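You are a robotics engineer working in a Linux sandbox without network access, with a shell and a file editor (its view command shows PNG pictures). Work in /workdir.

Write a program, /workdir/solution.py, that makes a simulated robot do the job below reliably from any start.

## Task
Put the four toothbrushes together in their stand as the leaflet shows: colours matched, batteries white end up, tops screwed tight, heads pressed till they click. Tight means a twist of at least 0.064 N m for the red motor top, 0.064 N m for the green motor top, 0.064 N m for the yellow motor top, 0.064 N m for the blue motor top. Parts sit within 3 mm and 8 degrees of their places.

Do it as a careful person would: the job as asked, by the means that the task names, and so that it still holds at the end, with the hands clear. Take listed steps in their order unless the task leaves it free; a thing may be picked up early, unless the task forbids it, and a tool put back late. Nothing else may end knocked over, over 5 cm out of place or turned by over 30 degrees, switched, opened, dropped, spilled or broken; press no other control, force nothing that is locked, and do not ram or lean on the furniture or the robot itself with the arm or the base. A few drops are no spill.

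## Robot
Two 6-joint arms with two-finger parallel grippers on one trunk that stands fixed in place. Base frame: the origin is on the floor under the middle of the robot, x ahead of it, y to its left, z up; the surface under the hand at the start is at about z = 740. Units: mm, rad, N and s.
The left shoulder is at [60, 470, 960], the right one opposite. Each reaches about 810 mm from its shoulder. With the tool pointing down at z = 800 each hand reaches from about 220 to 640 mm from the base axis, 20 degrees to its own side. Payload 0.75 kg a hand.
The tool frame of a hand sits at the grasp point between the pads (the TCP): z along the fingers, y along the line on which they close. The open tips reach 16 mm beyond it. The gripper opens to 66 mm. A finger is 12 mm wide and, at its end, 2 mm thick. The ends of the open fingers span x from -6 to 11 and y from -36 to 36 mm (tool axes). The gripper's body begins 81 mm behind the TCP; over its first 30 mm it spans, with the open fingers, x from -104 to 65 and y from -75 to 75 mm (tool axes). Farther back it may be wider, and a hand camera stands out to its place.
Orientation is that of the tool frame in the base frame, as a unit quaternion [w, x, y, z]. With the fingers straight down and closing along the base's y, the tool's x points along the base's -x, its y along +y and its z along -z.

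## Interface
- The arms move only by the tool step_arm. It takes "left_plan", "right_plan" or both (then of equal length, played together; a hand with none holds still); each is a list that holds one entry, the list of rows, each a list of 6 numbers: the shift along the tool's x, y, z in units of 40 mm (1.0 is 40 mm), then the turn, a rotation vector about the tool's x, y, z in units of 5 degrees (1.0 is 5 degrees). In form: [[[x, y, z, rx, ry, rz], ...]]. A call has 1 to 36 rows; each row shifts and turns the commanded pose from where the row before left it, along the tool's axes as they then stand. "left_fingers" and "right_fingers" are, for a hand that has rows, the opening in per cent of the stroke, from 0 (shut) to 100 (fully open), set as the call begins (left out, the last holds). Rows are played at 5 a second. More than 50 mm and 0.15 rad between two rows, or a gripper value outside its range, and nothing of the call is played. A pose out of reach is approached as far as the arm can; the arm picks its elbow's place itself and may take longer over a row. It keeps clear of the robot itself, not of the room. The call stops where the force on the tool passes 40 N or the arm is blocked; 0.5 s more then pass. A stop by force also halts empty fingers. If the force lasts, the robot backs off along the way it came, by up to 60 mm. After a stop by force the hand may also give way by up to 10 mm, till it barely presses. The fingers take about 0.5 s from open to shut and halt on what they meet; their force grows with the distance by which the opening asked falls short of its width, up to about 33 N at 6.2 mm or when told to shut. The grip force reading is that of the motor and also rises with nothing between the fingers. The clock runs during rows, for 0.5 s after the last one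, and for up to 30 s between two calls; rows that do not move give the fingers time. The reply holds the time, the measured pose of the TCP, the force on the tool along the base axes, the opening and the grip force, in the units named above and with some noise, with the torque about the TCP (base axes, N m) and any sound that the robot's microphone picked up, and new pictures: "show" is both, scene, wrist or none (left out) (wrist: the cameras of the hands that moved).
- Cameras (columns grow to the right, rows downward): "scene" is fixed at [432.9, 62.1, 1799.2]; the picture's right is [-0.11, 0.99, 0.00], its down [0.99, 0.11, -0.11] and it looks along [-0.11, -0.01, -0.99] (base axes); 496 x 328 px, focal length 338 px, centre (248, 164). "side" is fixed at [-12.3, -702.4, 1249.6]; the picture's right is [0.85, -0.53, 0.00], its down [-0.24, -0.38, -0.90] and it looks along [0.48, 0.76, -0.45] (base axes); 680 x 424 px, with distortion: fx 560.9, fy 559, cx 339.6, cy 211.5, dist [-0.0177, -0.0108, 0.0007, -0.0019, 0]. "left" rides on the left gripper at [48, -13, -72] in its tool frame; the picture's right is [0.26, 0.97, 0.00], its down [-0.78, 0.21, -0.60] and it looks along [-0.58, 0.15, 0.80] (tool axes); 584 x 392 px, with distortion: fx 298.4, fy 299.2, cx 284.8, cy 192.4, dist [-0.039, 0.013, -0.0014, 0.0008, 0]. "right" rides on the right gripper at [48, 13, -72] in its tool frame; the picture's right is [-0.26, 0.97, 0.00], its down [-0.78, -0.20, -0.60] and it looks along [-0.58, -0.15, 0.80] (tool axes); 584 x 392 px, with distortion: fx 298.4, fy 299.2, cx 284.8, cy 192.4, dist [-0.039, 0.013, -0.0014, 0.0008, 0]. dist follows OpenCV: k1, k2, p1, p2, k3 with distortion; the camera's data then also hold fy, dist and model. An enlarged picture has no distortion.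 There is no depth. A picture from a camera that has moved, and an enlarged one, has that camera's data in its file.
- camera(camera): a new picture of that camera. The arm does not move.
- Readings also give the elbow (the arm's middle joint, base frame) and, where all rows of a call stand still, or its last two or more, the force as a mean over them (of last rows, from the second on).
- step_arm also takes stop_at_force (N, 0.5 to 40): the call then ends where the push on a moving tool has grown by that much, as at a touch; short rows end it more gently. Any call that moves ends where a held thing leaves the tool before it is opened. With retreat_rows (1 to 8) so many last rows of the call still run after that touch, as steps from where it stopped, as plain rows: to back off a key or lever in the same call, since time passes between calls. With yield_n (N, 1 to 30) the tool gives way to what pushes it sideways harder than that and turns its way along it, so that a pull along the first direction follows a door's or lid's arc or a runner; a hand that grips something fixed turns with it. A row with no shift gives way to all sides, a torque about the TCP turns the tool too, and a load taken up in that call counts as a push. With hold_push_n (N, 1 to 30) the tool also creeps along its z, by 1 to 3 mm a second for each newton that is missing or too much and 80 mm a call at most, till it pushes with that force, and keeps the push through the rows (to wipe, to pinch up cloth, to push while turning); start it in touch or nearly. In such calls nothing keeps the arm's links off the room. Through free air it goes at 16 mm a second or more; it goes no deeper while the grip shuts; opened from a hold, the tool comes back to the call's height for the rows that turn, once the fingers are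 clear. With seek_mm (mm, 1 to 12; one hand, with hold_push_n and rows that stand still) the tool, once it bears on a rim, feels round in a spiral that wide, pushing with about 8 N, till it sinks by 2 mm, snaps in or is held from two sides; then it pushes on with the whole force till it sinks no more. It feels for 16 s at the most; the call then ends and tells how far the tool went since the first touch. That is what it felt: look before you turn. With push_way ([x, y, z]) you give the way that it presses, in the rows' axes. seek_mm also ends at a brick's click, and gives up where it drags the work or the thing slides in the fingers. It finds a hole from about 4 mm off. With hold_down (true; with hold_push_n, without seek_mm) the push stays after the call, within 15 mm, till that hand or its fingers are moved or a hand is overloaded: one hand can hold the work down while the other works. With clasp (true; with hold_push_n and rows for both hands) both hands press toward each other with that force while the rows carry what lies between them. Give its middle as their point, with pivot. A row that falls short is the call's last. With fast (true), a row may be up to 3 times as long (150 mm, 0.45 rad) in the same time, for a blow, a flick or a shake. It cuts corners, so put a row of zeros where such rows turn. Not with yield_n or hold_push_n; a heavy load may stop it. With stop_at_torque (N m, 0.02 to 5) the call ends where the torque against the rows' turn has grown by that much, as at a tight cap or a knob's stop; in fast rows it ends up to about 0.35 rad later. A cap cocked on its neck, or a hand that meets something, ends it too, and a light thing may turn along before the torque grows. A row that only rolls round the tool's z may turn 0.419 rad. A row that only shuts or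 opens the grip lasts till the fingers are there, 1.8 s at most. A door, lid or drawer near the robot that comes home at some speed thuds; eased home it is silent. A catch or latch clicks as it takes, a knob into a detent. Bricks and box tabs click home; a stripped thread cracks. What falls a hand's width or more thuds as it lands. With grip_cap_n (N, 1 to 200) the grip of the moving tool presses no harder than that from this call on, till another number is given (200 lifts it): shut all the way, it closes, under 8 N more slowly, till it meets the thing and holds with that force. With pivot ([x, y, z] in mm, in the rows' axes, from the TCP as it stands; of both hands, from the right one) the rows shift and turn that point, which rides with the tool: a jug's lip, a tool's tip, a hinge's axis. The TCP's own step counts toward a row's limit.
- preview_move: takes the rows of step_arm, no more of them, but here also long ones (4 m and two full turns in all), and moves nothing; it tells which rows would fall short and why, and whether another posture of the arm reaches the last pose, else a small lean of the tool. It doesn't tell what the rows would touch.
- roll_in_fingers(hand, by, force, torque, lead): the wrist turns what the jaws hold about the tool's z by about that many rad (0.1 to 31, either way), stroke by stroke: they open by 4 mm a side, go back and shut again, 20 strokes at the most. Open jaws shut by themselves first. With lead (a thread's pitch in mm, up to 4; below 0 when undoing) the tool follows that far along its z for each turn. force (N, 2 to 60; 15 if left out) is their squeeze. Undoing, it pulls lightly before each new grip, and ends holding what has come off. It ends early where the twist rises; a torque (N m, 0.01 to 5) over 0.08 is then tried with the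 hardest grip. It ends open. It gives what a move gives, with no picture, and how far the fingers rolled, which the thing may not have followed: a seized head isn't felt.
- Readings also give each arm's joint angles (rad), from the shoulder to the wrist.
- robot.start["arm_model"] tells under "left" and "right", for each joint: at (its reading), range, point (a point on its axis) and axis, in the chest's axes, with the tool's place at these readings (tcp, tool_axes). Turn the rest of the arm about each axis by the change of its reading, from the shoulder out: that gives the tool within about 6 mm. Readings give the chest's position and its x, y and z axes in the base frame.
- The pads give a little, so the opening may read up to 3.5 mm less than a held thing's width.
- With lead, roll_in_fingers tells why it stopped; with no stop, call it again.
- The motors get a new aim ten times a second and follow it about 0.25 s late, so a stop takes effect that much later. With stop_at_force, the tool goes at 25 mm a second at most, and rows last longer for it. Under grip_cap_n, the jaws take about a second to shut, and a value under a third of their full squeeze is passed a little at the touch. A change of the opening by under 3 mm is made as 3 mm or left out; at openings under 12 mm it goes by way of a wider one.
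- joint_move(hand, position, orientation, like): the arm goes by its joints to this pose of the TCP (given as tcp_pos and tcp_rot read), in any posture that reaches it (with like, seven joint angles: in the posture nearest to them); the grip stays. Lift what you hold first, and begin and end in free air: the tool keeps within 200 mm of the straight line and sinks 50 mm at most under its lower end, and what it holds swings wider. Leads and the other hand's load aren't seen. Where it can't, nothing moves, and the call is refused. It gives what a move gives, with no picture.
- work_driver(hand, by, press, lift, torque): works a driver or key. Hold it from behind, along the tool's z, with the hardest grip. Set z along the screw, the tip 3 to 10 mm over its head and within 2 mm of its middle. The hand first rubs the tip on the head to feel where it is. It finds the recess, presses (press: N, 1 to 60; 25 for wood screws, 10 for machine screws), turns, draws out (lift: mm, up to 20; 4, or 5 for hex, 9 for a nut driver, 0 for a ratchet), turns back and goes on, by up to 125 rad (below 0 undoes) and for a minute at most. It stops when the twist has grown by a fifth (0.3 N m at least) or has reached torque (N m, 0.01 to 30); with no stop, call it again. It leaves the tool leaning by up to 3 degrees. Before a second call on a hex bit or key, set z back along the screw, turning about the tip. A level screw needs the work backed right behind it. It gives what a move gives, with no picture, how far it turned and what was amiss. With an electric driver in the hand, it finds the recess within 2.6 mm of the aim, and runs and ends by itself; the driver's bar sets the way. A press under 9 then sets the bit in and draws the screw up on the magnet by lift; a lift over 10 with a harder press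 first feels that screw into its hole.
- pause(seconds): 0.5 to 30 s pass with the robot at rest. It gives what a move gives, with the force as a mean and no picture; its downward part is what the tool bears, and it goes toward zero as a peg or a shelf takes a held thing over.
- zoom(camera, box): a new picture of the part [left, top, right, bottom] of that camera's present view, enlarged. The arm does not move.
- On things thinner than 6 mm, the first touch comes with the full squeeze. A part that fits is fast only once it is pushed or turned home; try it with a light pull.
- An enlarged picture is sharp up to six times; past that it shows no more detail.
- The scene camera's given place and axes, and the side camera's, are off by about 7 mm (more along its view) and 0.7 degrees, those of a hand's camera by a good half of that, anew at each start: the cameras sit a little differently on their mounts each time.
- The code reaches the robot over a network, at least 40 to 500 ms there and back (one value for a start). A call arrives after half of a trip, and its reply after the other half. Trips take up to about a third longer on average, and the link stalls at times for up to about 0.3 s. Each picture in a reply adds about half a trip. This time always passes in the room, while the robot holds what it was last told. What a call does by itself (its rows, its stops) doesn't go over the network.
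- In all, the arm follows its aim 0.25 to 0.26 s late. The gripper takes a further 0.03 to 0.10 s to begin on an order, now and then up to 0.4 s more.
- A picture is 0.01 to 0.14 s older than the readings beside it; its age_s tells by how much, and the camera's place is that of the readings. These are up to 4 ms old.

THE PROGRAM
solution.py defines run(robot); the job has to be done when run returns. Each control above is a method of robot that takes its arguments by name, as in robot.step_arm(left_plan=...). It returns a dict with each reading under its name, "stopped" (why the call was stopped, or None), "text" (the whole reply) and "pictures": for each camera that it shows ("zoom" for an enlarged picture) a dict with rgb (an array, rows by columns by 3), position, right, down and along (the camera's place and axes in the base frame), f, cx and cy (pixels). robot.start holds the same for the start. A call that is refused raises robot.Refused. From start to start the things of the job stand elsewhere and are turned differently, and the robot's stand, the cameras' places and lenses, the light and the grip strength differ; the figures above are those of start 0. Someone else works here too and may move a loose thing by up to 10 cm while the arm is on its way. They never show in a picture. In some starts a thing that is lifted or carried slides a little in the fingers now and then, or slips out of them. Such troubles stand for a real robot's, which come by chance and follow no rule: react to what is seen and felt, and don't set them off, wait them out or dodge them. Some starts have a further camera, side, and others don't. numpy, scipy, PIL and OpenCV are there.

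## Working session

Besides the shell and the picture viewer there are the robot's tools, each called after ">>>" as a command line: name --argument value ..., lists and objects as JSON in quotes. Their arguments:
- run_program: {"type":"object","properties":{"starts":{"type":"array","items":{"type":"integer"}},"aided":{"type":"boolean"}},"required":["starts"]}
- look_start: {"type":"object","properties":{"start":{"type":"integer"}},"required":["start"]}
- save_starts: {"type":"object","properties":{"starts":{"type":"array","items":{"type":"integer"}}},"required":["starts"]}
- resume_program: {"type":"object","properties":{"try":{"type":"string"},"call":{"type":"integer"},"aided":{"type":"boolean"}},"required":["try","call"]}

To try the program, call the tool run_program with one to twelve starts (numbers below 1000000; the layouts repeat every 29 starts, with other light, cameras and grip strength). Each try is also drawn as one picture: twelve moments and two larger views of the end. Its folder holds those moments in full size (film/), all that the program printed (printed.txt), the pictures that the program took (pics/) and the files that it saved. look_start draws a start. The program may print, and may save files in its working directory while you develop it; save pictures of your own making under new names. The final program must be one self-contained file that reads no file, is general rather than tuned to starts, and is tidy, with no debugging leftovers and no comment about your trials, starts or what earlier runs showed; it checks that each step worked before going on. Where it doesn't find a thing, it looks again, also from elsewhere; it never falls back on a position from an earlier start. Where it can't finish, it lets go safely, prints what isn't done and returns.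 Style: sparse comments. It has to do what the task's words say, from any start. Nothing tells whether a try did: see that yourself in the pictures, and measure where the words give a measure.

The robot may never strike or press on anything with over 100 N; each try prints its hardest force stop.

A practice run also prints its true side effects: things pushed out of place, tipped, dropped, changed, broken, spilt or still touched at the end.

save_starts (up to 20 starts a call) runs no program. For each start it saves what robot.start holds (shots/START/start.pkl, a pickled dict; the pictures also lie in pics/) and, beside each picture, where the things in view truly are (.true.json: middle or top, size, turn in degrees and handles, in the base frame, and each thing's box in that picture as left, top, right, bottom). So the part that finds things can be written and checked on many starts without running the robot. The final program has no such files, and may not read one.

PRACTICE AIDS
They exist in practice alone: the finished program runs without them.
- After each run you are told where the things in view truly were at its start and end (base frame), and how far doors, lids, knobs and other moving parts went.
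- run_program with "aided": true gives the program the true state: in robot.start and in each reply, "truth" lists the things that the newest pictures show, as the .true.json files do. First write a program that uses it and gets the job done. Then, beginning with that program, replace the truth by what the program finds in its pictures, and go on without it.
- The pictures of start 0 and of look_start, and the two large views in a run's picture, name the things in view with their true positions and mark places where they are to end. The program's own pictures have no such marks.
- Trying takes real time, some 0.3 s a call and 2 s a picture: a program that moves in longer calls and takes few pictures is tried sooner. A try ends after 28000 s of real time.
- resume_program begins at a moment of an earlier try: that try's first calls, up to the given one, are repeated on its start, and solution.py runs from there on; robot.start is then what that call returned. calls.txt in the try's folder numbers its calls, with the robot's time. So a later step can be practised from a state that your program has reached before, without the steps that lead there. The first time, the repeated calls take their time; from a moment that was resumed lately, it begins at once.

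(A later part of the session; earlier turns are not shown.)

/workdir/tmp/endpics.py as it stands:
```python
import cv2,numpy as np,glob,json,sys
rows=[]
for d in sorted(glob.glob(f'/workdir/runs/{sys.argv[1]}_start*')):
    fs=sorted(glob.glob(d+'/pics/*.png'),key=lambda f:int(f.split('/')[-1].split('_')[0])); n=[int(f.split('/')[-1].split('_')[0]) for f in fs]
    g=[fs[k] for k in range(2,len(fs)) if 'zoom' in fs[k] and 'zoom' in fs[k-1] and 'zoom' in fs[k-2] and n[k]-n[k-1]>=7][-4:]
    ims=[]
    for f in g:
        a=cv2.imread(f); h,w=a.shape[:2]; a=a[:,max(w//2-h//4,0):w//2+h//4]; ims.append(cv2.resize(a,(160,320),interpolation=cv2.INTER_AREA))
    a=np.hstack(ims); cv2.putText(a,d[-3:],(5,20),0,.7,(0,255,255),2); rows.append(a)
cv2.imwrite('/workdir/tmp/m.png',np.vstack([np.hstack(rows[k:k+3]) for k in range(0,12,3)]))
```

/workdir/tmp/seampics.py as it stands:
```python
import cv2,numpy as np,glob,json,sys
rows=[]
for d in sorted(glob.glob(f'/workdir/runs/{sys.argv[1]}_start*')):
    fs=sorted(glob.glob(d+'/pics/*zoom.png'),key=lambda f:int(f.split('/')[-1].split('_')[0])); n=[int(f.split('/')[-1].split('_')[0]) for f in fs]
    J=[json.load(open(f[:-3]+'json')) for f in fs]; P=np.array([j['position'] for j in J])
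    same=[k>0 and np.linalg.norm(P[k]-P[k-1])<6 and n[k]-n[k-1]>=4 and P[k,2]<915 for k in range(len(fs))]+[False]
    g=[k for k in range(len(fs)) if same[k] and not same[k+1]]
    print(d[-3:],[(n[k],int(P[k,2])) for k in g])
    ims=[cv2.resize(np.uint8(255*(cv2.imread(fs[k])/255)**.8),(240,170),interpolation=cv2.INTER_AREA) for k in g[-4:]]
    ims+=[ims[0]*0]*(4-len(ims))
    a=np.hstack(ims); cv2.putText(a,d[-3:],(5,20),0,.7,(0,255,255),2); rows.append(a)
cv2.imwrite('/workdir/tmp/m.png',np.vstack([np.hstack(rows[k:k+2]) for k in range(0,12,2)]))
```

View /workdir/tmp/m.png

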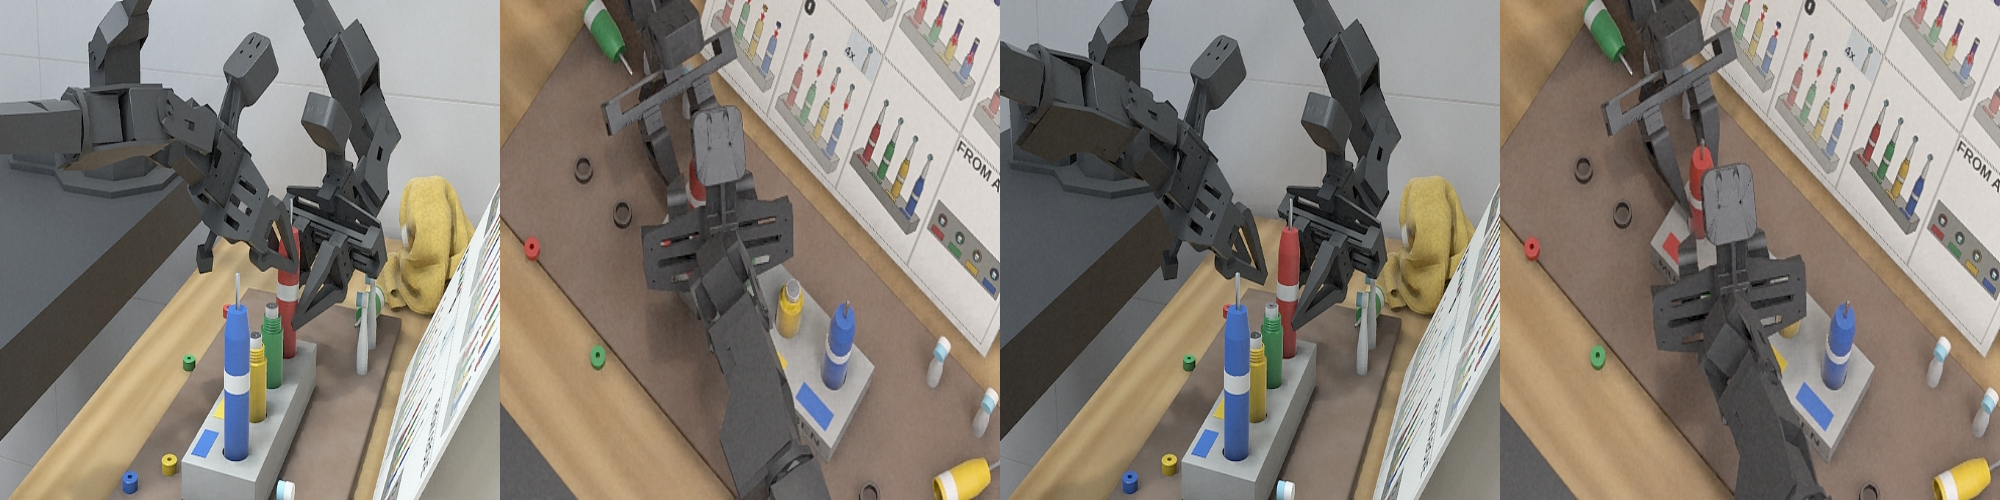

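```bash
cd /workdir && cmp solution.py tmp/final_058.py && cmp solution.py runs/058_start200/solution.py && echo "final in place"; wc -l solution.py; head -22 solution.py; grep -n "open(\|pickle\|imwrite\|truth\|imread\|np.load\|np.save" solution.py | grep -v "\.open(\|def open"; grep -n "print(" solution.py; grep -n "^\s*#" solution.py | cut -c1-150
```

```text
final in place
2383 solution.py
"""Assemble four toothbrushes in their stand with two soft arms and their cameras.

The stand serves as the calibration target for arms and cameras. Parts are found by colour and
measured by fitting their outlines. Lengths are in mm; poses are 4x4 matrices in the base frame.
"""
import re
from collections import namedtuple
from copy import copy
from functools import partial
from itertools import product

import cv2
import numpy as np
from scipy.linalg import block_diag
from scipy.ndimage import distance_transform_edt, gaussian_filter1d
from scipy.spatial.transform import Rotation

cv2.setNumThreads(1)
EX, EY, UP = np.eye(3)
DEG = np.pi / 180


2328:                print(f'Trying again: {trouble}.' if count + 1 < tries else f'Giving up: {trouble}.')
2352:            return print('Not done: all four toothbrushes.')
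2356:                print(f'Not done on the {brush}: {", ".join(missing)}.')
2375:        print('All four toothbrushes are put together.')
2377:        print(f'Stopped: {trouble}.')
2383:            print(f'The {arm.side} arm stays where it is: {trouble}.')
27:# a picture or a pose may also defeat the arithmetic
31:# ---------------------------------------------------------------- geometry
127:# ---------------------------------------------------------------- pictures
129:# hue, half width of the hue band, least saturation
312:# ---------------------------------------------------------------- parts
406:# heights on a brush: where a part's foot enters, where the part is let go and where it ends
566:# ---------------------------------------------------------------- stand and mat
699:# ---------------------------------------------------------------- the hand's shape
701:# rows of z, half width, thickness, and how far the inner face stands back
733:# ---------------------------------------------------------------- arms
740:# calibration: shift of the base, joint offsets, sag of the joints per N m, camera mount
1068:# ---------------------------------------------------------------- looking
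1151:# ---------------------------------------------------------------- finding things
1250:        # only a low corner can stick out with nothing under it
1298:        # the lower flank of a standing part mirrors the table
1413:# ---------------------------------------------------------------- planning
1417:# grips: height on the part's axis, how far the finger tips reach past it, spare opening, cost
1424:# a part is drawn across its entry with a lean, so that its low edge catches: the lean, and from where to where
1427:# straight moves at a grasp: back along the fingers, and up
1522:# an arm takes a part with one grasp; at the goal, the same grasp may have another spin
1524:# an arm turns a top clockwise through these tool poses, given in the axes of the brush
1664:# ---------------------------------------------------------------- moving about and handling parts
1667:# changes of shoulder and elbow that take the hand up and in
1670:# views in the stand's axes for the left arm: x, y, distance, heading, tilt, roll
2039:# ---------------------------------------------------------------- the job
2113:                # the top first passes over the battery, which then keeps it from straying
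2290:            # a top or a head that is on already would lift the brush, so it is put right where it is
```

>>> run_program --starts '[211,212,213,214,215,216,217,218,220,224,225,277]'

```text
start 211: the program ran to its end; ended at 2875 s after 1115 calls; force stops 0; side effects: none; picture: runs/060_start211/film.png
truly, at the start (base frame, mm): red brush handle middle [514.0, 290.0, 790.0], turned -139.0 degrees; purple battery middle [374.0, 116.0, 775.0], turned 21.0 degrees; red name ring middle [342.0, 11.0, 748.0], turned 88.0 degrees; green brush handle middle [650.0, 257.0, 753.0], turned 94.0 degrees; purple battery middle [479.0, 346.0, 765.0], turned -29.0 degrees; green name ring middle [386.0, -36.0, 754.0], turned -12.0 degrees; yellow brush handle middle [654.0, -233.0, 780.0], turned -52.0 degrees; purple battery middle [395.0, -298.0, 775.0], turned 69.0 degrees; yellow name ring middle [382.0, -73.0, 754.0], turned 147.0 degrees; blue brush handle middle [505.0, -287.0, 790.0], turned -90.0 degrees; purple battery middle [387.0, 51.0, 775.0], turned -166.0 degrees; blue name ring middle [359.0, -326.0, 744.0], turned 175.0 degrees; red motor top middle [554.0, 357.0, 753.0], turned 106.0 degrees; white brush head middle [563.0, 183.0, 784.0], turned -90.0 degrees; green motor top middle [505.0, 183.0, 790.0], turned -90.0 degrees; white brush head middle [563.0, 243.0, 784.0], turned -90.0 degrees
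truly, at the end (base frame, mm): red brush handle middle [485.0, 104.0, 798.0], turned 96.0 degrees; purple battery middle [485.0, 43.0, 821.0], turned -6.0 degrees; red name ring middle [485.0, 104.0, 889.0], turned -131.0 degrees; green brush handle middle [485.0, 42.0, 798.0], turned 71.0 degrees; purple battery middle [485.0, 104.0, 821.0], turned 32.0 degrees; green name ring middle [485.0, 42.0, 889.0], turned -5.0 degrees; yellow brush handle middle [485.0, -21.0, 798.0], turned -84.0 degrees; purple battery middle [486.0, -82.0, 821.0], turned 143.0 degrees; yellow name ring middle [485.0, -21.0, 889.0], turned 119.0 degrees; blue brush handle middle [486.0, -82.0, 798.0], turned 161.0 degrees; purple battery middle [486.0, -21.0, 821.0], turned 124.0 degrees; blue name ring middle [486.0, -82.0, 889.0], turned -27.0 degrees; red motor top middle [485.0, 104.0, 868.0], turned 6.0 degrees; white brush head middle [484.0, 42.0, 928.0], turned -91.0 degrees; green motor top middle [485.0, 42.0, 868.0], turned 124.0 degrees; white brush head middle [484.0, 104.0, 927.0], turned -90.0 degrees
Trying again: the red ring does not go in.
Trying again: no grasp of the red ring was settled on.
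All four toothbrushes are put together.

start 212: the program ran to its end; ended at 2281 s after 969 calls; force stops 0; side effects: none; picture: runs/060_start212/film.png
truly, at the start (base frame, mm): red brush handle middle [621.0, 260.0, 780.0], turned 76.0 degrees; purple battery middle [367.0, 92.0, 775.0], turned 84.0 degrees; red name ring middle [370.0, 124.0, 754.0], turned 158.0 degrees; green brush handle middle [505.0, 303.0, 790.0], turned -90.0 degrees; purple battery middle [412.0, 265.0, 775.0], turned 35.0 degrees; green name ring middle [339.0, 12.0, 748.0], turned 62.0 degrees; yellow brush handle middle [505.0, -227.0, 790.0], turned -90.0 degrees; purple battery middle [379.0, -264.0, 775.0], turned 173.0 degrees; yellow name ring middle [435.0, -263.0, 754.0], turned -150.0 degrees; blue brush handle middle [518.0, -169.0, 790.0], turned -136.0 degrees; purple battery middle [404.0, -304.0, 775.0], turned 114.0 degrees; blue name ring middle [370.0, 54.0, 754.0], turned 74.0 degrees; red motor top middle [553.0, 278.0, 763.0], turned -153.0 degrees; white brush head middle [563.0, 183.0, 784.0], turned -90.0 degrees; green motor top middle [510.0, 237.0, 763.0], turned 164.0 degrees; white brush head middle [563.0, 243.0, 784.0], turned -90.0 degrees
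truly, at the end (base frame, mm): red brush handle middle [486.0, 102.0, 798.0], turned -76.0 degrees; purple battery middle [486.0, 41.0, 821.0], turned -134.0 degrees; red name ring middle [486.0, 102.0, 889.0], turned -119.0 degrees; green brush handle middle [485.0, 41.0, 798.0], turned -8.0 degrees; purple battery middle [486.0, 102.0, 821.0], turned 119.0 degrees; green name ring middle [485.0, 41.0, 889.0], turned -79.0 degrees; yellow brush handle middle [485.0, -21.0, 798.0], turned -84.0 degrees; purple battery middle [486.0, -20.0, 821.0], turned -168.0 degrees; yellow name ring middle [486.0, -21.0, 889.0], turned 104.0 degrees; blue brush handle middle [485.0, -83.0, 798.0], turned 94.0 degrees; purple battery middle [485.0, -83.0, 821.0], turned -109.0 degrees; blue name ring middle [485.0, -84.0, 889.0], turned 54.0 degrees; red motor top middle [486.0, 102.0, 868.0], turned 15.0 degrees; white brush head middle [484.0, 41.0, 927.0], turned -92.0 degrees; green motor top middle [485.0, 41.0, 868.0], turned 59.0 degrees; white brush head middle [484.0, 102.0, 927.0], turned -89.0 degrees
All four toothbrushes are put together.

start 213: the program ran to its end; ended at 2137 s after 802 calls; force stops 0; side effects: none; picture: runs/060_start213/film.png
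truly, at the start (base frame, mm): red brush handle middle [369.0, 382.0, 753.0], turned -173.0 degrees; purple battery middle [300.0, 153.0, 775.0], turned -155.0 degrees; red name ring middle [275.0, 289.0, 754.0], turned -116.0 degrees; green brush handle middle [405.0, 303.0, 790.0], turned -90.0 degrees; purple battery middle [344.0, 302.0, 775.0], turned -67.0 degrees; green name ring middle [294.0, 59.0, 754.0], turned 66.0 degrees; yellow brush handle middle [405.0, -227.0, 790.0], turned -90.0 degrees; purple battery middle [274.0, -76.0, 775.0], turned -100.0 degrees; yellow name ring middle [308.0, -280.0, 754.0], turned -104.0 degrees; blue brush handle middle [564.0, -290.0, 780.0], turned -3.0 degrees; purple battery middle [263.0, -211.0, 775.0], turned 47.0 degrees; blue name ring middle [328.0, -238.0, 754.0], turned -161.0 degrees; red motor top middle [558.0, 293.0, 753.0], turned 77.0 degrees; white brush head middle [463.0, 183.0, 784.0], turned -90.0 degrees; green motor top middle [505.0, 354.0, 753.0], turned 77.0 degrees; white brush head middle [463.0, 243.0, 784.0], turned -90.0 degrees
truly, at the end (base frame, mm): red brush handle middle [385.0, 101.0, 798.0], turned -179.0 degrees; purple battery middle [384.0, 39.0, 821.0], turned -162.0 degrees; red name ring middle [385.0, 102.0, 889.0], turned 92.0 degrees; green brush handle middle [385.0, 39.0, 798.0], turned 89.0 degrees; purple battery middle [384.0, 102.0, 821.0], turned 156.0 degrees; green name ring middle [385.0, 39.0, 889.0], turned 167.0 degrees; yellow brush handle middle [386.0, -24.0, 798.0], turned 70.0 degrees; purple battery middle [385.0, -24.0, 821.0], turned 17.0 degrees; yellow name ring middle [385.0, -23.0, 889.0], turned 68.0 degrees; blue brush handle middle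 [385.0, -86.0, 798.0], turned -80.0 degrees; purple battery middle [386.0, -86.0, 821.0], turned 163.0 degrees; blue name ring middle [385.0, -85.0, 889.0], turned -144.0 degrees; red motor top middle [385.0, 101.0, 868.0], turned 70.0 degrees; white brush head middle [383.0, 39.0, 927.0], turned -91.0 degrees; green motor top middle [385.0, 39.0, 868.0], turned 56.0 degrees; white brush head middle [383.0, 101.0, 927.0], turned -90.0 degrees
All four toothbrushes are put together.

start 214: the program ran to its end; ended at 2064 s after 901 calls; force stops 0; side effects: none; picture: runs/060_start214/film.png
truly, at the start (base frame, mm): red brush handle middle [614.0, 305.0, 780.0], turned -163.0 degrees; purple battery middle [307.0, -22.0, 775.0], turned 92.0 degrees; red name ring middle [314.0, 397.0, 744.0], turned 127.0 degrees; green brush handle middle [449.0, 454.0, 753.0], turned -1.0 degrees; purple battery middle [322.0, 91.0, 775.0], turned -130.0 degrees; green name ring middle [293.0, 40.0, 744.0], turned 164.0 degrees; yellow brush handle middle [454.0, -152.0, 790.0], turned 105.0 degrees; purple battery middle [336.0, -201.0, 775.0], turned -168.0 degrees; yellow name ring middle [330.0, -250.0, 754.0], turned -8.0 degrees; blue brush handle middle [585.0, -206.0, 780.0], turned 140.0 degrees; purple battery middle [328.0, -111.0, 775.0], turned 83.0 degrees; blue name ring middle [343.0, 1.0, 754.0], turned -55.0 degrees; red motor top middle [562.0, 323.0, 753.0], turned -86.0 degrees; white brush head middle [513.0, 233.0, 784.0], turned -90.0 degrees; green motor top middle [455.0, 233.0, 790.0], turned -90.0 degrees; white brush head middle [513.0, 293.0, 784.0], turned -90.0 degrees
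truly, at the end (base frame, mm): red brush handle middle [435.0, 152.0, 798.0], turned 47.0 degrees; purple battery middle [436.0, 91.0, 821.0], turned -7.0 degrees; red name ring middle [435.0, 152.0, 889.0], turned 164.0 degrees; green brush handle middle [436.0, 91.0, 798.0], turned -116.0 degrees; purple battery middle [435.0, 152.0, 821.0], turned 127.0 degrees; green name ring middle [436.0, 91.0, 889.0], turned 113.0 degrees; yellow brush handle middle [435.0, 29.0, 798.0], turned 116.0 degrees; purple battery middle [434.0, -34.0, 821.0], turned -136.0 degrees; yellow name ring middle [435.0, 29.0, 889.0], turned -139.0 degrees; blue brush handle middle [434.0, -34.0, 798.0], turned 25.0 degrees; purple battery middle [435.0, 29.0, 821.0], turned -78.0 degrees; blue name ring middle [434.0, -35.0, 889.0], turned -58.0 degrees; red motor top middle [435.0, 152.0, 868.0], turned 54.0 degrees; white brush head middle [434.0, 91.0, 927.0], turned -90.0 degrees; green motor top middle [436.0, 91.0, 868.0], turned -69.0 degrees; white brush head middle [433.0, 152.0, 927.0], turned -90.0 degrees
Trying again: the head is not in its place.
All four toothbrushes are put together.

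start 215: the program ran to its end; ended at 2268 s after 853 calls; force stops 0; side effects: none; picture: runs/060_start215/film.png
truly, at the start (base frame, mm): red brush handle middle [506.0, 317.0, 790.0], turned 121.0 degrees; purple battery middle [354.0, -40.0, 775.0], turned 160.0 degrees; red name ring middle [338.0, -8.0, 754.0], turned 165.0 degrees; green brush handle middle [455.0, 180.0, 790.0], turned -36.0 degrees; purple battery middle [405.0, 347.0, 765.0], turned -150.0 degrees; green name ring middle [427.0, 239.0, 754.0], turned -164.0 degrees; yellow brush handle middle [468.0, -295.0, 790.0], turned 127.0 degrees; purple battery middle [324.0, -283.0, 775.0], turned -27.0 degrees; yellow name ring middle [416.0, -305.0, 754.0], turned 133.0 degrees; blue brush handle middle [523.0, -303.0, 790.0], turned 96.0 degrees; purple battery middle [329.0, -131.0, 775.0], turned 151.0 degrees; blue name ring middle [291.0, -25.0, 748.0], turned 90.0 degrees; red motor top middle [582.0, 266.0, 753.0], turned -5.0 degrees; white brush head middle [513.0, 183.0, 784.0], turned -90.0 degrees; green motor top middle [609.0, 293.0, 753.0], turned 166.0 degrees; white brush head middle [513.0, 243.0, 784.0], turned -90.0 degrees
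truly, at the end (base frame, mm): red brush handle middle [435.0, 100.0, 798.0], turned -82.0 degrees; purple battery middle [435.0, 37.0, 821.0], turned 23.0 degrees; red name ring middle [435.0, 100.0, 889.0], turned -167.0 degrees; green brush handle middle [435.0, 38.0, 798.0], turned 156.0 degrees; purple battery middle [435.0, 100.0, 821.0], turned 74.0 degrees; green name ring middle [435.0, 38.0, 889.0], turned 14.0 degrees; yellow brush handle middle [435.0, -25.0, 798.0], turned 158.0 degrees; purple battery middle [434.0, -87.0, 821.0], turned 87.0 degrees; yellow name ring middle [435.0, -25.0, 889.0], turned -56.0 degrees; blue brush handle middle [434.0, -87.0, 798.0], turned 26.0 degrees; purple battery middle [435.0, -25.0, 821.0], turned -50.0 degrees; blue name ring middle [433.0, -87.0, 889.0], turned -18.0 degrees; red motor top middle [435.0, 100.0, 868.0], turned -159.0 degrees; white brush head middle [433.0, 38.0, 927.0], turned -91.0 degrees; green motor top middle [435.0, 38.0, 868.0], turned 51.0 degrees; white brush head middle [434.0, 100.0, 928.0], turned -91.0 degrees
Trying again: the yellow top has been moved.
All four toothbrushes are put together.

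start 216: the program ran to its end; ended at 2096 s after 877 calls; force stops 0; side effects: none; picture: runs/060_start216/film.png
truly, at the start (base frame, mm): red brush handle middle [529.0, 361.0, 790.0], turned -64.0 degrees; purple battery middle [399.0, 337.0, 775.0], turned 176.0 degrees; red name ring middle [292.0, 203.0, 744.0], turned 20.0 degrees; green brush handle middle [455.0, 318.0, 790.0], turned 22.0 degrees; purple battery middle [356.0, 261.0, 775.0], turned 57.0 degrees; green name ring middle [294.0, -10.0, 748.0], turned -90.0 degrees; yellow brush handle middle [473.0, -182.0, 790.0], turned 50.0 degrees; purple battery middle [297.0, 115.0, 765.0], turned 74.0 degrees; yellow name ring middle [332.0, -64.0, 754.0], turned 85.0 degrees; blue brush handle middle [560.0, -249.0, 780.0], turned 146.0 degrees; purple battery middle [309.0, -222.0, 775.0], turned -166.0 degrees; blue name ring middle [423.0, -226.0, 754.0], turned 90.0 degrees; red motor top middle [592.0, 378.0, 753.0], turned 118.0 degrees; white brush head middle [513.0, 233.0, 784.0], turned -90.0 degrees; green motor top middle [600.0, 308.0, 753.0], turned 33.0 degrees; white brush head middle [513.0, 293.0, 784.0], turned -90.0 degrees
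truly, at the end (base frame, mm): red brush handle middle [435.0, 151.0, 798.0], turned 146.0 degrees; purple battery middle [434.0, 151.0, 821.0], turned 22.0 degrees; red name ring middle [434.0, 151.0, 889.0], turned -19.0 degrees; green brush handle middle [435.0, 90.0, 798.0], turned -168.0 degrees; purple battery middle [435.0, 90.0, 821.0], turned 47.0 degrees; green name ring middle [435.0, 91.0, 889.0], turned 6.0 degrees; yellow brush handle middle [435.0, 27.0, 798.0], turned 32.0 degrees; purple battery middle [435.0, 27.0, 821.0], turned 90.0 degrees; yellow name ring middle [434.0, 27.0, 889.0], turned 97.0 degrees; blue brush handle middle [435.0, -35.0, 798.0], turned 34.0 degrees; purple battery middle [435.0, -34.0, 821.0], turned -156.0 degrees; blue name ring middle [434.0, -34.0, 889.0], turned -34.0 degrees; red motor top middle [435.0, 151.0, 868.0], turned -41.0 degrees; white brush head middle [434.0, 90.0, 927.0], turned -90.0 degrees; green motor top middle [435.0, 90.0, 868.0], turned 92.0 degrees; white brush head middle [433.0, 151.0, 928.0], turned -89.0 degrees
All four toothbrushes are put together.

start 217: the program ran to its end; ended at 2119 s after 838 calls; force stops 0; side effects: none; picture: runs/060_start217/film.png
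truly, at the start (base frame, mm): red brush handle middle [607.0, 308.0, 780.0], turned 175.0 degrees; purple battery middle [355.0, 249.0, 775.0], turned 44.0 degrees; green brush handle middle [455.0, 303.0, 790.0], turned -90.0 degrees; purple battery middle [276.0, 29.0, 747.0], turned 88.0 degrees; green name ring middle [310.0, -102.0, 754.0], turned -107.0 degrees; yellow brush handle middle [455.0, -227.0, 790.0], turned -90.0 degrees; purple battery middle [383.0, -330.0, 765.0], turned -67.0 degrees; yellow name ring middle [379.0, -257.0, 754.0], turned -9.0 degrees; blue brush handle middle [455.0, -287.0, 790.0], turned -90.0 degrees; purple battery middle [275.0, -3.0, 747.0], turned -90.0 degrees; blue name ring middle [354.0, -116.0, 754.0], turned 51.0 degrees; red motor top middle [587.0, 291.0, 753.0], turned -164.0 degrees; white brush head middle [513.0, 183.0, 784.0], turned -90.0 degrees; green motor top middle [459.0, 226.0, 763.0], turned -84.0 degrees; white brush head middle [513.0, 243.0, 784.0], turned -90.0 degrees; yellow motor top middle [526.0, -304.0, 763.0], turned -1.0 degrees
truly, at the end (base frame, mm): red brush handle middle [433.0, 103.0, 798.0], turned 6.0 degrees; purple battery middle [433.0, 103.0, 821.0], turned -84.0 degrees; red name ring middle [434.0, 103.0, 889.0], turned -50.0 degrees; green brush handle middle [433.0, 42.0, 798.0], turned 91.0 degrees; green name ring middle [433.0, 42.0, 889.0], turned -92.0 degrees; yellow brush handle middle [433.0, -20.0, 798.0], turned -54.0 degrees; purple battery middle [433.0, -83.0, 821.0], turned 34.0 degrees; yellow name ring middle [432.0, -20.0, 889.0], turned -89.0 degrees; blue brush handle middle [433.0, -83.0, 798.0], turned 57.0 degrees; blue name ring middle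 [433.0, -84.0, 889.0], turned 114.0 degrees; red motor top middle [433.0, 103.0, 868.0], turned -151.0 degrees; white brush head middle [431.0, 42.0, 928.0], turned -90.0 degrees; green motor top middle [433.0, 42.0, 868.0], turned 17.0 degrees; white brush head middle [432.0, 103.0, 927.0], turned -90.0 degrees; yellow motor top middle [433.0, -20.0, 868.0], turned 88.0 degrees; white brush head middle [431.0, -20.0, 927.0], turned -90.0 degrees
All four toothbrushes are put together.

start 218: the program ran to its end; ended at 2486 s after 955 calls; force stops 0; side effects: none; picture: runs/060_start218/film.png
truly, at the start (base frame, mm): red brush handle middle [644.0, 264.0, 780.0], turned -111.0 degrees; purple battery middle [320.0, 208.0, 747.0], turned 89.0 degrees; red name ring middle [447.0, 327.0, 754.0], turned -5.0 degrees; green brush handle middle [502.0, 288.0, 790.0], turned 35.0 degrees; purple battery middle [358.0, 68.0, 775.0], turned -45.0 degrees; green name ring middle [361.0, 5.0, 754.0], turned 76.0 degrees; yellow brush handle middle [616.0, -251.0, 780.0], turned -76.0 degrees; purple battery middle [414.0, -297.0, 775.0], turned 133.0 degrees; yellow name ring middle [410.0, -180.0, 754.0], turned 171.0 degrees; blue brush handle middle [505.0, -287.0, 790.0], turned -90.0 degrees; purple battery middle [343.0, -246.0, 765.0], turned -60.0 degrees; blue name ring middle [373.0, -324.0, 749.0], turned -108.0 degrees; red motor top middle [564.0, 280.0, 763.0], turned 1.0 degrees; white brush head middle [563.0, 183.0, 784.0], turned -90.0 degrees; green motor top middle [506.0, 233.0, 763.0], turned 8.0 degrees; white brush head middle [563.0, 243.0, 784.0], turned -90.0 degrees
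truly, at the end (base frame, mm): red brush handle middle [485.0, 102.0, 798.0], turned 108.0 degrees; purple battery middle [485.0, 101.0, 821.0], turned 150.0 degrees; red name ring middle [485.0, 102.0, 889.0], turned 119.0 degrees; green brush handle middle [486.0, 40.0, 798.0], turned -164.0 degrees; purple battery middle [486.0, 40.0, 821.0], turned -101.0 degrees; green name ring middle [486.0, 40.0, 889.0], turned 26.0 degrees; yellow brush handle middle [485.0, -22.0, 798.0], turned -90.0 degrees; purple battery middle [486.0, -83.0, 821.0], turned -119.0 degrees; yellow name ring middle [484.0, -22.0, 889.0], turned 120.0 degrees; blue brush handle middle [485.0, -83.0, 798.0], turned 157.0 degrees; purple battery middle [484.0, -22.0, 821.0], turned -3.0 degrees; blue name ring middle [486.0, -83.0, 889.0], turned 18.0 degrees; red motor top middle [485.0, 102.0, 868.0], turned 62.0 degrees; white brush head middle [484.0, 40.0, 928.0], turned -91.0 degrees; green motor top middle [486.0, 40.0, 868.0], turned 49.0 degrees; white brush head middle [484.0, 102.0, 927.0], turned -91.0 degrees
Trying again: the head is not in its place.
All four toothbrushes are put together.

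start 220: the program ran to its end; ended at 2028 s after 952 calls; force stops 0; side effects: none; picture: runs/060_start220/film.png
truly, at the start (base frame, mm): red brush handle middle [515.0, 349.0, 780.0], turned -93.0 degrees; purple battery middle [324.0, 55.0, 747.0], turned -88.0 degrees; red name ring middle [378.0, 346.0, 744.0], turned -96.0 degrees; green brush handle middle [636.0, 274.0, 780.0], turned -61.0 degrees; purple battery middle [342.0, 163.0, 765.0], turned 162.0 degrees; green name ring middle [447.0, 303.0, 754.0], turned -21.0 degrees; yellow brush handle middle [517.0, -221.0, 790.0], turned -157.0 degrees; purple battery middle [380.0, 1.0, 775.0], turned -111.0 degrees; yellow name ring middle [430.0, -283.0, 754.0], turned 79.0 degrees; blue brush handle middle [510.0, -300.0, 790.0], turned -145.0 degrees; purple battery middle [393.0, -280.0, 775.0], turned -91.0 degrees; blue name ring middle [369.0, -54.0, 754.0], turned -117.0 degrees; red motor top middle [627.0, 352.0, 753.0], turned -144.0 degrees; white brush head middle [563.0, 183.0, 784.0], turned -90.0 degrees; green motor top middle [505.0, 183.0, 790.0], turned -90.0 degrees; white brush head middle [563.0, 243.0, 784.0], turned -90.0 degrees
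truly, at the end (base frame, mm): red brush handle middle [485.0, 103.0, 798.0], turned 39.0 degrees; purple battery middle [485.0, 41.0, 821.0], turned -75.0 degrees; red name ring middle [486.0, 104.0, 889.0], turned -40.0 degrees; green brush handle middle [484.0, 40.0, 798.0], turned 132.0 degrees; purple battery middle [485.0, 103.0, 821.0], turned 116.0 degrees; green name ring middle [484.0, 40.0, 889.0], turned 81.0 degrees; yellow brush handle middle [484.0, -22.0, 798.0], turned 165.0 degrees; purple battery middle [485.0, -22.0, 821.0], turned 93.0 degrees; yellow name ring middle [485.0, -21.0, 889.0], turned -26.0 degrees; blue brush handle middle [485.0, -83.0, 798.0], turned 118.0 degrees; purple battery middle [484.0, -83.0, 821.0], turned 19.0 degrees; blue name ring middle [485.0, -83.0, 889.0], turned -124.0 degrees; red motor top middle [485.0, 103.0, 868.0], turned -69.0 degrees; white brush head middle [483.0, 40.0, 927.0], turned -91.0 degrees; green motor top middle [484.0, 40.0, 868.0], turned 130.0 degrees; white brush head middle [484.0, 103.0, 929.0], turned -90.0 degrees
All four toothbrushes are put together.

start 224: the program ran to its end; ended at 2417 s after 1036 calls; force stops 0; side effects: none; picture: runs/060_start224/film.png
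truly, at the start (base frame, mm): red brush handle middle [516.0, 232.0, 790.0], turned -74.0 degrees; purple battery middle [379.0, 76.0, 775.0], turned 126.0 degrees; red name ring middle [401.0, 161.0, 754.0], turned 72.0 degrees; green brush handle middle [652.0, 339.0, 780.0], turned 124.0 degrees; purple battery middle [344.0, 108.0, 765.0], turned 50.0 degrees; green name ring middle [340.0, 287.0, 744.0], turned 105.0 degrees; yellow brush handle middle [509.0, -241.0, 790.0], turned -176.0 degrees; purple battery middle [321.0, -154.0, 747.0], turned 87.0 degrees; yellow name ring middle [341.0, -58.0, 748.0], turned -100.0 degrees; blue brush handle middle [637.0, -236.0, 780.0], turned -97.0 degrees; purple battery middle [431.0, -202.0, 775.0], turned 160.0 degrees; blue name ring middle [404.0, -298.0, 754.0], turned 100.0 degrees; red motor top middle [632.0, 281.0, 753.0], turned -41.0 degrees; white brush head middle [563.0, 183.0, 784.0], turned -90.0 degrees; green motor top middle [505.0, 183.0, 790.0], turned -90.0 degrees; white brush head middle [563.0, 243.0, 784.0], turned -90.0 degrees
truly, at the end (base frame, mm): red brush handle middle [485.0, 104.0, 798.0], turned 128.0 degrees; purple battery middle [485.0, 42.0, 821.0], turned -118.0 degrees; red name ring middle [485.0, 104.0, 889.0], turned 121.0 degrees; green brush handle middle [485.0, 41.0, 798.0], turned -110.0 degrees; purple battery middle [485.0, 103.0, 821.0], turned -90.0 degrees; green name ring middle [484.0, 42.0, 889.0], turned 32.0 degrees; yellow brush handle middle [484.0, -20.0, 798.0], turned 174.0 degrees; purple battery middle [484.0, -20.0, 821.0], turned 146.0 degrees; yellow name ring middle [484.0, -20.0, 889.0], turned -12.0 degrees; blue brush handle middle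 [483.0, -83.0, 798.0], turned -173.0 degrees; purple battery middle [483.0, -83.0, 821.0], turned -115.0 degrees; blue name ring middle [483.0, -84.0, 889.0], turned -29.0 degrees; red motor top middle [485.0, 104.0, 868.0], turned 39.0 degrees; white brush head middle [483.0, 41.0, 928.0], turned -90.0 degrees; green motor top middle [485.0, 41.0, 868.0], turned 124.0 degrees; white brush head middle [483.0, 104.0, 927.0], turned -90.0 degrees
All four toothbrushes are put together.

start 225: the program ran to its end; ended at 2615 s after 1118 calls; force stops 0; side effects: none; picture: runs/060_start225/film.png
truly, at the start (base frame, mm): red brush handle middle [662.0, 319.0, 780.0], turned -107.0 degrees; purple battery middle [322.0, 283.0, 747.0], turned -90.0 degrees; red name ring middle [367.0, 83.0, 754.0], turned -16.0 degrees; green brush handle middle [615.0, 350.0, 780.0], turned 79.0 degrees; purple battery middle [346.0, 170.0, 765.0], turned -138.0 degrees; green name ring middle [341.0, 230.0, 744.0], turned -118.0 degrees; yellow brush handle middle [505.0, -227.0, 790.0], turned -90.0 degrees; purple battery middle [342.0, -66.0, 765.0], turned 99.0 degrees; yellow name ring middle [399.0, -107.0, 754.0], turned -103.0 degrees; blue brush handle middle [610.0, -280.0, 780.0], turned -165.0 degrees; purple battery middle [457.0, -300.0, 775.0], turned -32.0 degrees; blue name ring middle [370.0, -247.0, 754.0], turned 166.0 degrees; red motor top middle [625.0, 299.0, 753.0], turned 43.0 degrees; white brush head middle [563.0, 183.0, 784.0], turned -90.0 degrees; green motor top middle [499.0, 278.0, 763.0], turned -103.0 degrees; white brush head middle [563.0, 243.0, 784.0], turned -90.0 degrees
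truly, at the end (base frame, mm): red brush handle middle [485.0, 104.0, 798.0], turned 87.0 degrees; purple battery middle [484.0, 104.0, 821.0], turned -51.0 degrees; red name ring middle [485.0, 103.0, 889.0], turned 49.0 degrees; green brush handle middle [485.0, 40.0, 798.0], turned -1.0 degrees; purple battery middle [485.0, 40.0, 821.0], turned -98.0 degrees; green name ring middle [486.0, 40.0, 889.0], turned 102.0 degrees; yellow brush handle middle [485.0, -20.0, 798.0], turned -100.0 degrees; purple battery middle [485.0, -20.0, 821.0], turned -67.0 degrees; yellow name ring middle [485.0, -19.0, 889.0], turned -21.0 degrees; blue brush handle middle [484.0, -82.0, 798.0], turned 68.0 degrees; purple battery middle [484.0, -82.0, 821.0], turned -23.0 degrees; blue name ring middle [485.0, -82.0, 889.0], turned -127.0 degrees; red motor top middle [485.0, 104.0, 868.0], turned -44.0 degrees; white brush head middle [484.0, 40.0, 927.0], turned -90.0 degrees; green motor top middle [485.0, 40.0, 868.0], turned 36.0 degrees; white brush head middle [483.0, 104.0, 928.0], turned -90.0 degrees
Trying again: the blue ring has slid too far in the fingers.
Trying again: the straight way is out of reach.
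All four toothbrushes are put together.

start 277: the program ran to its end; ended at 2190 s after 977 calls; force stops 0; side effects: none; picture: runs/060_start277/film.png
truly, at the start (base frame, mm): red brush handle middle [638.0, 249.0, 780.0], turned -129.0 degrees; purple battery middle [382.0, 266.0, 775.0], turned 53.0 degrees; red name ring middle [375.0, 323.0, 754.0], turned -61.0 degrees; green brush handle middle [509.0, 388.0, 753.0], turned -177.0 degrees; purple battery middle [378.0, 54.0, 775.0], turned -104.0 degrees; green name ring middle [417.0, 244.0, 754.0], turned -1.0 degrees; yellow brush handle middle [513.0, -306.0, 790.0], turned 3.0 degrees; purple battery middle [469.0, -260.0, 775.0], turned 128.0 degrees; yellow name ring middle [399.0, -183.0, 754.0], turned 8.0 degrees; blue brush handle middle [572.0, -297.0, 790.0], turned -115.0 degrees; purple battery middle [343.0, -230.0, 765.0], turned -147.0 degrees; blue name ring middle [342.0, 70.0, 744.0], turned 26.0 degrees; red motor top middle [558.0, 346.0, 759.0], turned 159.0 degrees; white brush head middle [563.0, 183.0, 784.0], turned -90.0 degrees; green motor top middle [662.0, 332.0, 753.0], turned 58.0 degrees; white brush head middle [563.0, 243.0, 784.0], turned -90.0 degrees
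truly, at the end (base frame, mm): red brush handle middle [486.0, 102.0, 798.0], turned 102.0 degrees; purple battery middle [486.0, 103.0, 821.0], turned -17.0 degrees; red name ring middle [486.0, 102.0, 889.0], turned 136.0 degrees; green brush handle middle [485.0, 41.0, 798.0], turned 72.0 degrees; purple battery middle [485.0, 41.0, 821.0], turned -159.0 degrees; green name ring middle [484.0, 41.0, 889.0], turned -92.0 degrees; yellow brush handle middle [485.0, -22.0, 798.0], turned 142.0 degrees; purple battery middle [485.0, -83.0, 821.0], turned -77.0 degrees; yellow name ring middle [485.0, -23.0, 889.0], turned -61.0 degrees; blue brush handle middle [485.0, -84.0, 798.0], turned 154.0 degrees; purple battery middle [486.0, -22.0, 821.0], turned -7.0 degrees; blue name ring middle [485.0, -84.0, 889.0], turned 47.0 degrees; red motor top middle [486.0, 102.0, 868.0], turned -21.0 degrees; white brush head middle [483.0, 41.0, 929.0], turned -90.0 degrees; green motor top middle [485.0, 41.0, 868.0], turned 51.0 degrees; white brush head middle [484.0, 102.0, 927.0], turned -90.0 degrees
All four toothbrushes are put together.
```

```bash
cd /workdir && cmp solution.py tmp/final_058.py && cmp solution.py runs/060_start277/solution.py && echo "final in place"
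python3 - <<'E'
import cv2,numpy as np,glob
ims=[]
for d in sorted(glob.glob('/workdir/runs/060_start*')):
    a=cv2.imread(sorted(glob.glob(d+'/film/*.png'))[-1])[60:330,200:540]
    a=cv2.resize(a,None,fx=1.4,fy=1.4,interpolation=cv2.INTER_CUBIC); cv2.putText(a,d[-3:],(5,20),0,.7,(255,255,255),2); ims.append(a)
cv2.imwrite('/workdir/tmp/m_end.png',np.vstack([np.hstack(ims[k:k+4]) for k in (0,4,8)]))
E
sed -i "s/and n\[k\]-n\[k-1\]>=7\]/and n[k]-n[k-1]>=7 and (k+1==len(fs) or n[k+1]-n[k]>1)]/" tmp/endpics.py
python3 tmp/endpics.py 060 && cp tmp/m.png tmp/m_heads.png; python3 tmp/seampics.py 060 >/dev/null && cp tmp/m.png tmp/m_seams.png
```

```text
final in place
```

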